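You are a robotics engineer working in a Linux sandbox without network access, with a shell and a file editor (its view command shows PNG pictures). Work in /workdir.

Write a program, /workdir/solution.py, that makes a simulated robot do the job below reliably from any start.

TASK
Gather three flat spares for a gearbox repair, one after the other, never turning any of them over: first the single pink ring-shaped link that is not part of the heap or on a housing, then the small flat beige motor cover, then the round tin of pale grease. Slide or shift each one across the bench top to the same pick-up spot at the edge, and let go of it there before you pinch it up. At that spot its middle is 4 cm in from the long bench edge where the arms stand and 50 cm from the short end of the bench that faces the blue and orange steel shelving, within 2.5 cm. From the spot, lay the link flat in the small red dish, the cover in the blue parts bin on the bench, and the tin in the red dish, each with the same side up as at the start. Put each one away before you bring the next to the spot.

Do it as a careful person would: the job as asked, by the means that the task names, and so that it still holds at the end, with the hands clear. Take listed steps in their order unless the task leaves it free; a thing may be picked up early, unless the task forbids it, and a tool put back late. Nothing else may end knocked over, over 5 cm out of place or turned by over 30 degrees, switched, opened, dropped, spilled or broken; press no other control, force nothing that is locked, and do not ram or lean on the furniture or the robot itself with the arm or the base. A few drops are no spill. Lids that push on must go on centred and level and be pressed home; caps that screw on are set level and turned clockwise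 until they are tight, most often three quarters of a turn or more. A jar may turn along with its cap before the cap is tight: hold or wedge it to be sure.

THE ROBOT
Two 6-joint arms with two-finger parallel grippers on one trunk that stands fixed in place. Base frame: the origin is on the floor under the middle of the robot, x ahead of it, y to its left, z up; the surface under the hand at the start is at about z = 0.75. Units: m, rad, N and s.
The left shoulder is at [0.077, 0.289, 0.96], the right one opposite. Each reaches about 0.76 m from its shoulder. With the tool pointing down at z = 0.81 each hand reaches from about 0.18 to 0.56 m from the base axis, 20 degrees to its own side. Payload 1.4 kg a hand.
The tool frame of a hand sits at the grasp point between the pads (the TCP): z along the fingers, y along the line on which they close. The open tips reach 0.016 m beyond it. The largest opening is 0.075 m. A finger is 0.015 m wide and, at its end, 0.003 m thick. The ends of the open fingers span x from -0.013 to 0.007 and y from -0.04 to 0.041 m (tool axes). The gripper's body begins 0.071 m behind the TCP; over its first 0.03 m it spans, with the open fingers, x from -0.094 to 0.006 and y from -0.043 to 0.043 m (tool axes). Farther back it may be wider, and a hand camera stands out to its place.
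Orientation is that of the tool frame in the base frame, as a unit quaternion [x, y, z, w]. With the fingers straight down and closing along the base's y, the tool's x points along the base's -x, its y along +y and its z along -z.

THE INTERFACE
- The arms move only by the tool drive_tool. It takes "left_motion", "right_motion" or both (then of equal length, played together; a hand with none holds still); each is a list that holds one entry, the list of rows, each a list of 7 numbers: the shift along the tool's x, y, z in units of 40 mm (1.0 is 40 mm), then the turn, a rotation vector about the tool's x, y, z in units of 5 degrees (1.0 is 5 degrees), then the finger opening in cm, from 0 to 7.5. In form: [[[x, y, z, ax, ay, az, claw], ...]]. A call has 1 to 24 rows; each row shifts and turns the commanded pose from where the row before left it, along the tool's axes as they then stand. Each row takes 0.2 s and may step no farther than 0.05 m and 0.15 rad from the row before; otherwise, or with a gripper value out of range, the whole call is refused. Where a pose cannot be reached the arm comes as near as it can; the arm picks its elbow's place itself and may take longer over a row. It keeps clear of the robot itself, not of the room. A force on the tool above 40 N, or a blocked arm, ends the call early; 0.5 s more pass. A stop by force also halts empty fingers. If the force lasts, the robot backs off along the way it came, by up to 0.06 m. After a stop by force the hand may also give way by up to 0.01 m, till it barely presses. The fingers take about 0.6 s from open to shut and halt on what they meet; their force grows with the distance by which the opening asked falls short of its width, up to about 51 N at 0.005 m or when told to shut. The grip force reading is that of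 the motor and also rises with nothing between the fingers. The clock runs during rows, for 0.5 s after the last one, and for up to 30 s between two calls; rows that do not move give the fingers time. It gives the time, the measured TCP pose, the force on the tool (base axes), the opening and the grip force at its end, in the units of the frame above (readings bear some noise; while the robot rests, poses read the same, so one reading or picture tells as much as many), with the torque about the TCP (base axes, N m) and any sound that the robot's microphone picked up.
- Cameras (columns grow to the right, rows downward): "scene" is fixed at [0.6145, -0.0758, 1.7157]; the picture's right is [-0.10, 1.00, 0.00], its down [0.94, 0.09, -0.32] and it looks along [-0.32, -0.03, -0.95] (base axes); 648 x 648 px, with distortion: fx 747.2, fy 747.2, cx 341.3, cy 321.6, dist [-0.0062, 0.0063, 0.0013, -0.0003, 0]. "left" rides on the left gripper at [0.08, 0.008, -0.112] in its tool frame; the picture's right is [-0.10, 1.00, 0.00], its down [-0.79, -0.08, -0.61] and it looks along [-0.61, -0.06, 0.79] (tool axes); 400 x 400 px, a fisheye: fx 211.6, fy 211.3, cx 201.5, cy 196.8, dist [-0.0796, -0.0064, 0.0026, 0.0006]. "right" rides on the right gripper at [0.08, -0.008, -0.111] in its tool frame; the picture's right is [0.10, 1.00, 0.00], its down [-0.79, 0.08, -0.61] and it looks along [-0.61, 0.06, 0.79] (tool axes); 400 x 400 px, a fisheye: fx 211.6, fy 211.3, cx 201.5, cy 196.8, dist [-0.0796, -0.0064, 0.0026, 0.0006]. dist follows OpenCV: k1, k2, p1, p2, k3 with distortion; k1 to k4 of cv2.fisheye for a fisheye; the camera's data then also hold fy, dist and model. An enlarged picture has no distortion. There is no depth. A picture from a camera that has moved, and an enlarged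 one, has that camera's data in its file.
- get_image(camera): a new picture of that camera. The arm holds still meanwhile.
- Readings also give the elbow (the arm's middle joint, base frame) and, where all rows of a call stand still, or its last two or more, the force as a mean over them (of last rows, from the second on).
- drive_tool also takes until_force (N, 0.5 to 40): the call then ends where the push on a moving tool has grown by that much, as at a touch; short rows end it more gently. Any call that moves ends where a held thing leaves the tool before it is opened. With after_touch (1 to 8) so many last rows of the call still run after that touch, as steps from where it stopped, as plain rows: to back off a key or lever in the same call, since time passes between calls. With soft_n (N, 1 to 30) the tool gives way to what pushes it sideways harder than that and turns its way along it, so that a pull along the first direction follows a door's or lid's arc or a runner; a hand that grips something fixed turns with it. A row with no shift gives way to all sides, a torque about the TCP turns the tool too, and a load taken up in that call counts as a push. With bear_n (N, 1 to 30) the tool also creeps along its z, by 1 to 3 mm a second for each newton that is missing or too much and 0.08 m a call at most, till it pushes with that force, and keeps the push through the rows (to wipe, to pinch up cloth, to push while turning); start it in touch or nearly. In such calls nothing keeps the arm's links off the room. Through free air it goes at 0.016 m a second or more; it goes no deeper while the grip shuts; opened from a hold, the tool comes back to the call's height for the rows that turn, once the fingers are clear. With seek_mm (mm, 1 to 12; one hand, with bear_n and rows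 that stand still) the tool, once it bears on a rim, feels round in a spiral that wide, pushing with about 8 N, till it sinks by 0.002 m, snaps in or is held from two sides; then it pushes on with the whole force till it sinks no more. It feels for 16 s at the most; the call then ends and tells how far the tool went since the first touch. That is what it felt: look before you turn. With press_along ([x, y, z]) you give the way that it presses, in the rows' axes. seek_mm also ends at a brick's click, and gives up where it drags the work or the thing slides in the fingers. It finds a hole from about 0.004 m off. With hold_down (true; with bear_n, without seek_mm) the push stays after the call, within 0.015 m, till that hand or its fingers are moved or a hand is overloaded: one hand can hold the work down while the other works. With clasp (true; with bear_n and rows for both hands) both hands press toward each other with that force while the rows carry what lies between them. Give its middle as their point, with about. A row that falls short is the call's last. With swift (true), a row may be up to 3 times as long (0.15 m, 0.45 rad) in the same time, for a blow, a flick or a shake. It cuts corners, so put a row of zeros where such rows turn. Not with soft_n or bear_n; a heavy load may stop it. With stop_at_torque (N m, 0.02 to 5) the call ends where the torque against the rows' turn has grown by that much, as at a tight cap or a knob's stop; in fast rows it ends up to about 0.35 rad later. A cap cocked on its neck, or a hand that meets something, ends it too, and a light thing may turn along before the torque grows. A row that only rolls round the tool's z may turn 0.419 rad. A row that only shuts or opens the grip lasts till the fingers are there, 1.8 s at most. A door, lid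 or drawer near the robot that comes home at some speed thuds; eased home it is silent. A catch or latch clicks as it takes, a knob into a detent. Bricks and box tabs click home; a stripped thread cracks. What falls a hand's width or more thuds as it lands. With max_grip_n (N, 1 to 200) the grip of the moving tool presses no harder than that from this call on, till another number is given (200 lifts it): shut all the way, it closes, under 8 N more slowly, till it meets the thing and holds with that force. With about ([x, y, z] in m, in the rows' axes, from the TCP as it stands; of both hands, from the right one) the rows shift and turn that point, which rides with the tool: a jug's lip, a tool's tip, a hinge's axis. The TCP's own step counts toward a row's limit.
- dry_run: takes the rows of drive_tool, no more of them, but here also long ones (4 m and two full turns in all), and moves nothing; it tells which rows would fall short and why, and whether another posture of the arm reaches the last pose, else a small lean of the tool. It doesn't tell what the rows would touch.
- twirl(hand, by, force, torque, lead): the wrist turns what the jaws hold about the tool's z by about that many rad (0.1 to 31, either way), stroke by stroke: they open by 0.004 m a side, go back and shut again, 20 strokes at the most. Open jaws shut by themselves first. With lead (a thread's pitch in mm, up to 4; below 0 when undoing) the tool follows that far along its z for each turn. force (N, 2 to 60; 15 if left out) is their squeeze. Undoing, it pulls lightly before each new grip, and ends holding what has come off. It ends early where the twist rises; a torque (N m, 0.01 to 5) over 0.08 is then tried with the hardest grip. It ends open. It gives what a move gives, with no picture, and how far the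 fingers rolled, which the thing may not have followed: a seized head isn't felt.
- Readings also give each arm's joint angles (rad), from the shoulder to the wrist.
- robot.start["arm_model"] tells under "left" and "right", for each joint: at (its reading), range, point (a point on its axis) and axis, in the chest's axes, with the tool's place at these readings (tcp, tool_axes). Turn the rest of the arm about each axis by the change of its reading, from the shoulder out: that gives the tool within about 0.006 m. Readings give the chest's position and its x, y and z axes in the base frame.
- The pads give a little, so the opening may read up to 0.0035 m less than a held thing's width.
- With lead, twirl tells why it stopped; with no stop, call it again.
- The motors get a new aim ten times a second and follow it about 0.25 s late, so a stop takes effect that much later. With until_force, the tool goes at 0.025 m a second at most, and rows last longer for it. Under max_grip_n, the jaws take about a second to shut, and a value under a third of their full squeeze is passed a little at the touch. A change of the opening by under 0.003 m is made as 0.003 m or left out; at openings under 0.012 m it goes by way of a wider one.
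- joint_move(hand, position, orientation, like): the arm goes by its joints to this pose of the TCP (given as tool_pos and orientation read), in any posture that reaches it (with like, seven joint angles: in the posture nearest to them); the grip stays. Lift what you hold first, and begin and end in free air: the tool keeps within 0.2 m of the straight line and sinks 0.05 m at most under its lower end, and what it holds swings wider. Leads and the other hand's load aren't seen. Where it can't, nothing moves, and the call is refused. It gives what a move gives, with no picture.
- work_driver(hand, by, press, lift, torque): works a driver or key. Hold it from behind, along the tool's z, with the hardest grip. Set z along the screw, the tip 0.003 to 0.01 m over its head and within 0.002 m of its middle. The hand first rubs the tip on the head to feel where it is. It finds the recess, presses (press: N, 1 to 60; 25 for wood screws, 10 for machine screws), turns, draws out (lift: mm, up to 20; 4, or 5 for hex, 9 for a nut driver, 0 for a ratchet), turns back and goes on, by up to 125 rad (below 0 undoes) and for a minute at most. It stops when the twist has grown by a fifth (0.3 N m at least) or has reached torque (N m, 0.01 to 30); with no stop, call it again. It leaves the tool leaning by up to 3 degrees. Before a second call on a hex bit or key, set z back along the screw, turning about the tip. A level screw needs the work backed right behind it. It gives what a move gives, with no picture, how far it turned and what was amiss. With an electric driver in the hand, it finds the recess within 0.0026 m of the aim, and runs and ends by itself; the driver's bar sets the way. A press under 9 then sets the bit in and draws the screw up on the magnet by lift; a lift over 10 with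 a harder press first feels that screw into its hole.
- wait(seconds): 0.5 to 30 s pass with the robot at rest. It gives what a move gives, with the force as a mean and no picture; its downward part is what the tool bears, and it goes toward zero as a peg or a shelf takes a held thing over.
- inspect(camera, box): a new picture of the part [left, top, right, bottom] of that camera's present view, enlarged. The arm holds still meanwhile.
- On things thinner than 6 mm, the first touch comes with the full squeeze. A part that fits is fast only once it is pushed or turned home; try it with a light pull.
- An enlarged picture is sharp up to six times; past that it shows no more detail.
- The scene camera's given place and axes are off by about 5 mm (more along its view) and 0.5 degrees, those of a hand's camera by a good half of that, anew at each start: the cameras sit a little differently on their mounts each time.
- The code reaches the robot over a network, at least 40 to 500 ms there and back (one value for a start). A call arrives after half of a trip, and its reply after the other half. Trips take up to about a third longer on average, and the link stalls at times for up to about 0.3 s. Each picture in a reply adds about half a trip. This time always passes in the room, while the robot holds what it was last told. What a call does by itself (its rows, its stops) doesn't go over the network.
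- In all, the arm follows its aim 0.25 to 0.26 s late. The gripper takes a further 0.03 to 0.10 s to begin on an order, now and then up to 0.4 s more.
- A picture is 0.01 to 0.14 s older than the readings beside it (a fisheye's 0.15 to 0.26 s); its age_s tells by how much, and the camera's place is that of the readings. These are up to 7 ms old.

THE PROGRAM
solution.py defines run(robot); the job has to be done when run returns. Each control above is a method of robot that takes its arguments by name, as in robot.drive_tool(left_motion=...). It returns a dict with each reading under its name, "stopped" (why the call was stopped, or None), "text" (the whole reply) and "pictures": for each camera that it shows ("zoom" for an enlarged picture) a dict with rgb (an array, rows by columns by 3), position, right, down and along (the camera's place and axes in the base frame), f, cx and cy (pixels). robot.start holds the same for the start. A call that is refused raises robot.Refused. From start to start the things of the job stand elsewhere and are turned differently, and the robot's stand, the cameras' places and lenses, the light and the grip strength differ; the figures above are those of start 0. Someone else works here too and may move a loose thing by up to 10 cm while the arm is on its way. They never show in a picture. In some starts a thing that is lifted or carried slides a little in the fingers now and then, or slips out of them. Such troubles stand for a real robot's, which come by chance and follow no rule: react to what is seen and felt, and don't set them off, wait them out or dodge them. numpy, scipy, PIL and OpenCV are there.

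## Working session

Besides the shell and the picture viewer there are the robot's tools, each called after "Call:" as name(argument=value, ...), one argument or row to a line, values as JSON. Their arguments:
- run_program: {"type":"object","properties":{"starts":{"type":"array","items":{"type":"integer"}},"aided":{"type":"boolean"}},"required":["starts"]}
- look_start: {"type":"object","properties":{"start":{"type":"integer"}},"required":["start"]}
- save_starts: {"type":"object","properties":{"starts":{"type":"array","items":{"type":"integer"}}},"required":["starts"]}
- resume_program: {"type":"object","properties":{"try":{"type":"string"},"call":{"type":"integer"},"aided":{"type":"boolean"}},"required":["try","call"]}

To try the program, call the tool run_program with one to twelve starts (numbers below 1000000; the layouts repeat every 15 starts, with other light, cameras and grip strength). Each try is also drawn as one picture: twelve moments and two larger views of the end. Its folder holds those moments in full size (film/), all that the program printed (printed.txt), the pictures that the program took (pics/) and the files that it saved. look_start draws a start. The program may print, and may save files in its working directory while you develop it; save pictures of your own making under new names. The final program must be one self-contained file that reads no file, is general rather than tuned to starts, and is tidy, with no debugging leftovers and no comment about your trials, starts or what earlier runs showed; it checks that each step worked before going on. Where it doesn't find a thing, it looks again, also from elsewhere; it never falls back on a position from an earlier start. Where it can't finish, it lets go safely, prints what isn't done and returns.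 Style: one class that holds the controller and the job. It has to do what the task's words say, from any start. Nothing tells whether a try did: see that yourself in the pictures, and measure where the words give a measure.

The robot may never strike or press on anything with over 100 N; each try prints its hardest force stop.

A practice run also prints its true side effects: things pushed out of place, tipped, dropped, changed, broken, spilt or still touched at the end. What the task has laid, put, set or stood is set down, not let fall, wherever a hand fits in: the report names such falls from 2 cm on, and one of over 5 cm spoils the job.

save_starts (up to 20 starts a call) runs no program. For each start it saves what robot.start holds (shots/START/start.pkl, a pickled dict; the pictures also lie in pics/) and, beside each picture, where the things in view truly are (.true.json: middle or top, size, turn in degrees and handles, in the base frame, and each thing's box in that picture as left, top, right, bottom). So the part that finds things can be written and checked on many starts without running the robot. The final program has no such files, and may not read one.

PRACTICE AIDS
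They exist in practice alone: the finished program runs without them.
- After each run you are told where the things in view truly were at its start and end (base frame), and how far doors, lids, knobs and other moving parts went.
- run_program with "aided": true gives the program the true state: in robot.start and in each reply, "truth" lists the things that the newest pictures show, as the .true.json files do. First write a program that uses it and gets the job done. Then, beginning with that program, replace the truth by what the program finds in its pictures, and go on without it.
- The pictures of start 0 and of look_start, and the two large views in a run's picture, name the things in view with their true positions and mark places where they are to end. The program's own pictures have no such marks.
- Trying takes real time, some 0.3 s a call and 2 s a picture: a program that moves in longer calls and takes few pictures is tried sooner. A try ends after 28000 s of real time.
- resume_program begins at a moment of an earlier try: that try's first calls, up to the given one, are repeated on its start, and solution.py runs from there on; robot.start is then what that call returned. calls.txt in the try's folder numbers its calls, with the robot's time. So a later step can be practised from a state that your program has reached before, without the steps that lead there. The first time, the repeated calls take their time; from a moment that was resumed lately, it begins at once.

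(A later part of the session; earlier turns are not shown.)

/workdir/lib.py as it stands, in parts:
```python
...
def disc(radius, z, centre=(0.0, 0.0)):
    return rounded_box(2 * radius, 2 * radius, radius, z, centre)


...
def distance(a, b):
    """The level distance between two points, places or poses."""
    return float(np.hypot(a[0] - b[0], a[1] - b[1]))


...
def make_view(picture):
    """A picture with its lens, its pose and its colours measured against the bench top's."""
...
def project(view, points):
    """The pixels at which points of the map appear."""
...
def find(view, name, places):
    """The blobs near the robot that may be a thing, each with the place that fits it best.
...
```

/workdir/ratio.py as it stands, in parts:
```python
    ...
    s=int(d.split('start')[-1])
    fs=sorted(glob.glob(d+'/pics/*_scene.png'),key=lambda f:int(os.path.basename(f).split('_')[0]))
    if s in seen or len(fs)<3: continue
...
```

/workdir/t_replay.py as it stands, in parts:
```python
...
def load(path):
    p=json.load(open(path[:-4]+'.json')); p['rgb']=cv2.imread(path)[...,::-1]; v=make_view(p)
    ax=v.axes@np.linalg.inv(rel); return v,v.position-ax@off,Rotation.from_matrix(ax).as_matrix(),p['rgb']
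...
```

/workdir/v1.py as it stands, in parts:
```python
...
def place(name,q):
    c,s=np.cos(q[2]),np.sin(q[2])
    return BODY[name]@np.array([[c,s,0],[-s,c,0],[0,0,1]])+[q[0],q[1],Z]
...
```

View /tmp/v.png

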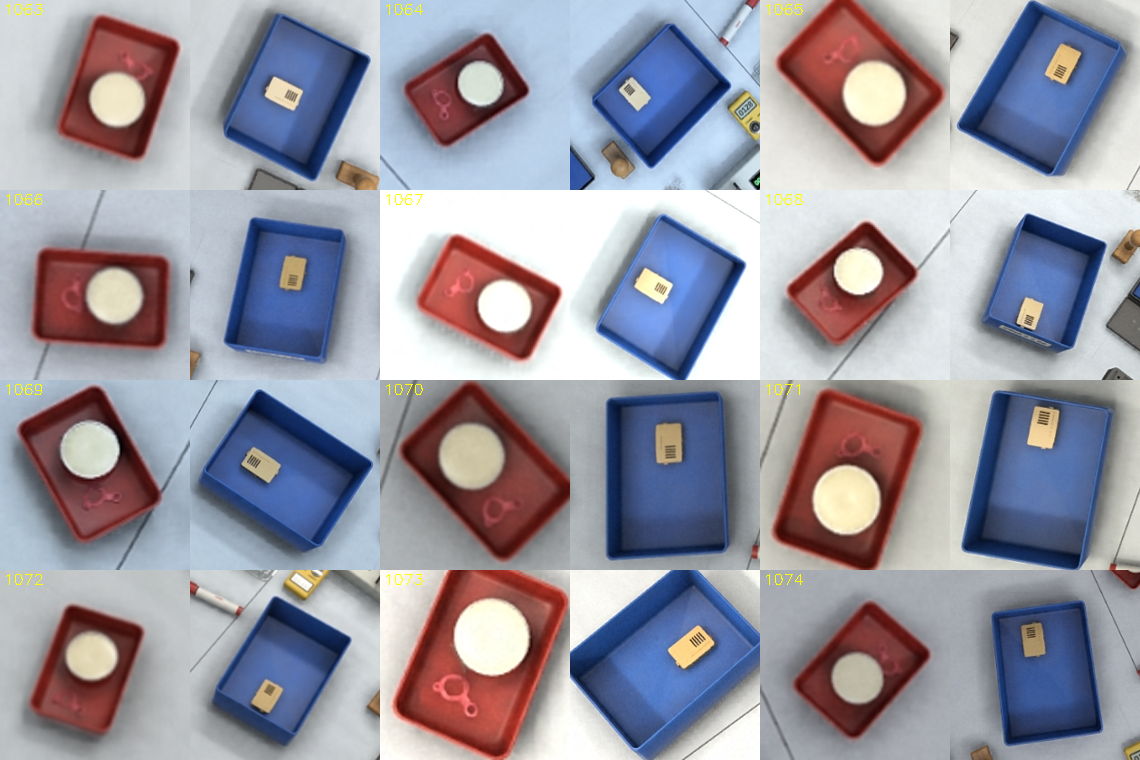

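```bash
cd /workdir && python - <<'EOF'
import json,glob,os,cv2,numpy as np
from lib import *
run='runs/057_start1067'
def pic(f):
    p=json.load(open(f[:-4]+'.json')); p['rgb']=cv2.imread(f)[...,::-1]; return make_view(p)
fs=sorted(glob.glob(run+'/pics/*_scene.png'),key=lambda f:int(os.path.basename(f).split('_')[0]))
v=pic(fs[1]); b=min(find(v,'cover',{}),key=lambda b:distance(b.place,(.383,.011))); off=b.place[:2]-[.383,.011]
spot=np.array([.445-.095,.3-.35])+off; T=[]
for f in fs[-8:]:
    im=cv2.imread(f); c=project(v,np.r_[spot,.769])[0]; x,y=int(c[0])-40,int(c[1])-40
    t=cv2.resize(np.uint8(255*(im[y:y+80,x:x+80]/255.)**3),(160,160),interpolation=cv2.INTER_CUBIC)
    ring=(project(v,disc(.025,.769,spot))-[x,y]+.5)*2
    cv2.polylines(t,[np.int32(ring)],True,(0,0,255),1); cv2.putText(t,os.path.basename(f)[:3],(3,14),0,.5,(0,140,0),1); T.append(t)
cv2.imwrite('/tmp/v.png',np.hstack(T))
EOF
```

```text
(no output)
```

View /tmp/v.png

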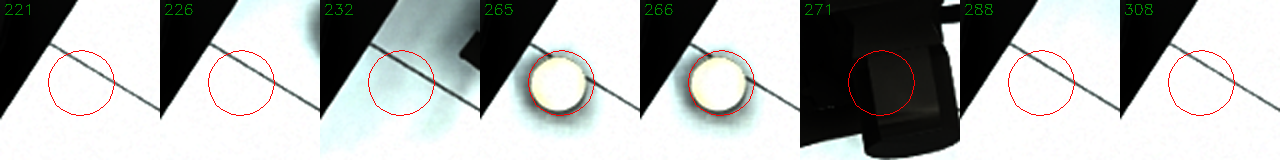

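```bash
cd /workdir && python judge.py $(ls -d runs/052_start* | grep -v 1061) | sed 's/offset spread \[[^]]*\]//'; cmp solution.py final_candidate_5.py && echo final-in-place; grep -nE "open\(|pickle|truth|TODO|import " solution.py | head -12
```

```text
052_start1051  link 1mm@93 | cover 5mm@177 | tin 1mm@267
052_start1052  link 4mm@78 | cover 1mm@169 | tin 6mm@261
052_start1053  link 4mm@90 4mm@94 | cover 9mm@178 | tin 8mm@270
052_start1054  link 6mm@78 | cover 2mm@165 2mm@168 | tin 4mm@248 2mm@292 3mm@294
052_start1055  link 1mm@78 | cover 5mm@160 | tin 4mm@241
052_start1056  link 4mm@77 | cover 1mm@163 | tin 1mm@254
052_start1057  link 8mm@94 | cover 8mm@184 | tin 11mm@276
052_start1058  link 2mm@79 | cover 2mm@172 | tin 5mm@265
052_start1059  link 10mm@77 7mm@132 | cover 10mm@259 | tin 10mm@355
052_start1060  link 6mm@97 | cover 1mm@196 5mm@244 | tin 1mm@329
052_start1062  link 14mm@107 5mm@141 5mm@143 | cover 5mm@224 5mm@227 | tin 5mm@315
final-in-place
10:import itertools
11:from types import SimpleNamespace
13:import cv2
14:import numpy as np
15:from scipy import ndimage
16:from scipy.optimize import least_squares
17:from scipy.spatial.transform import Rotation
```

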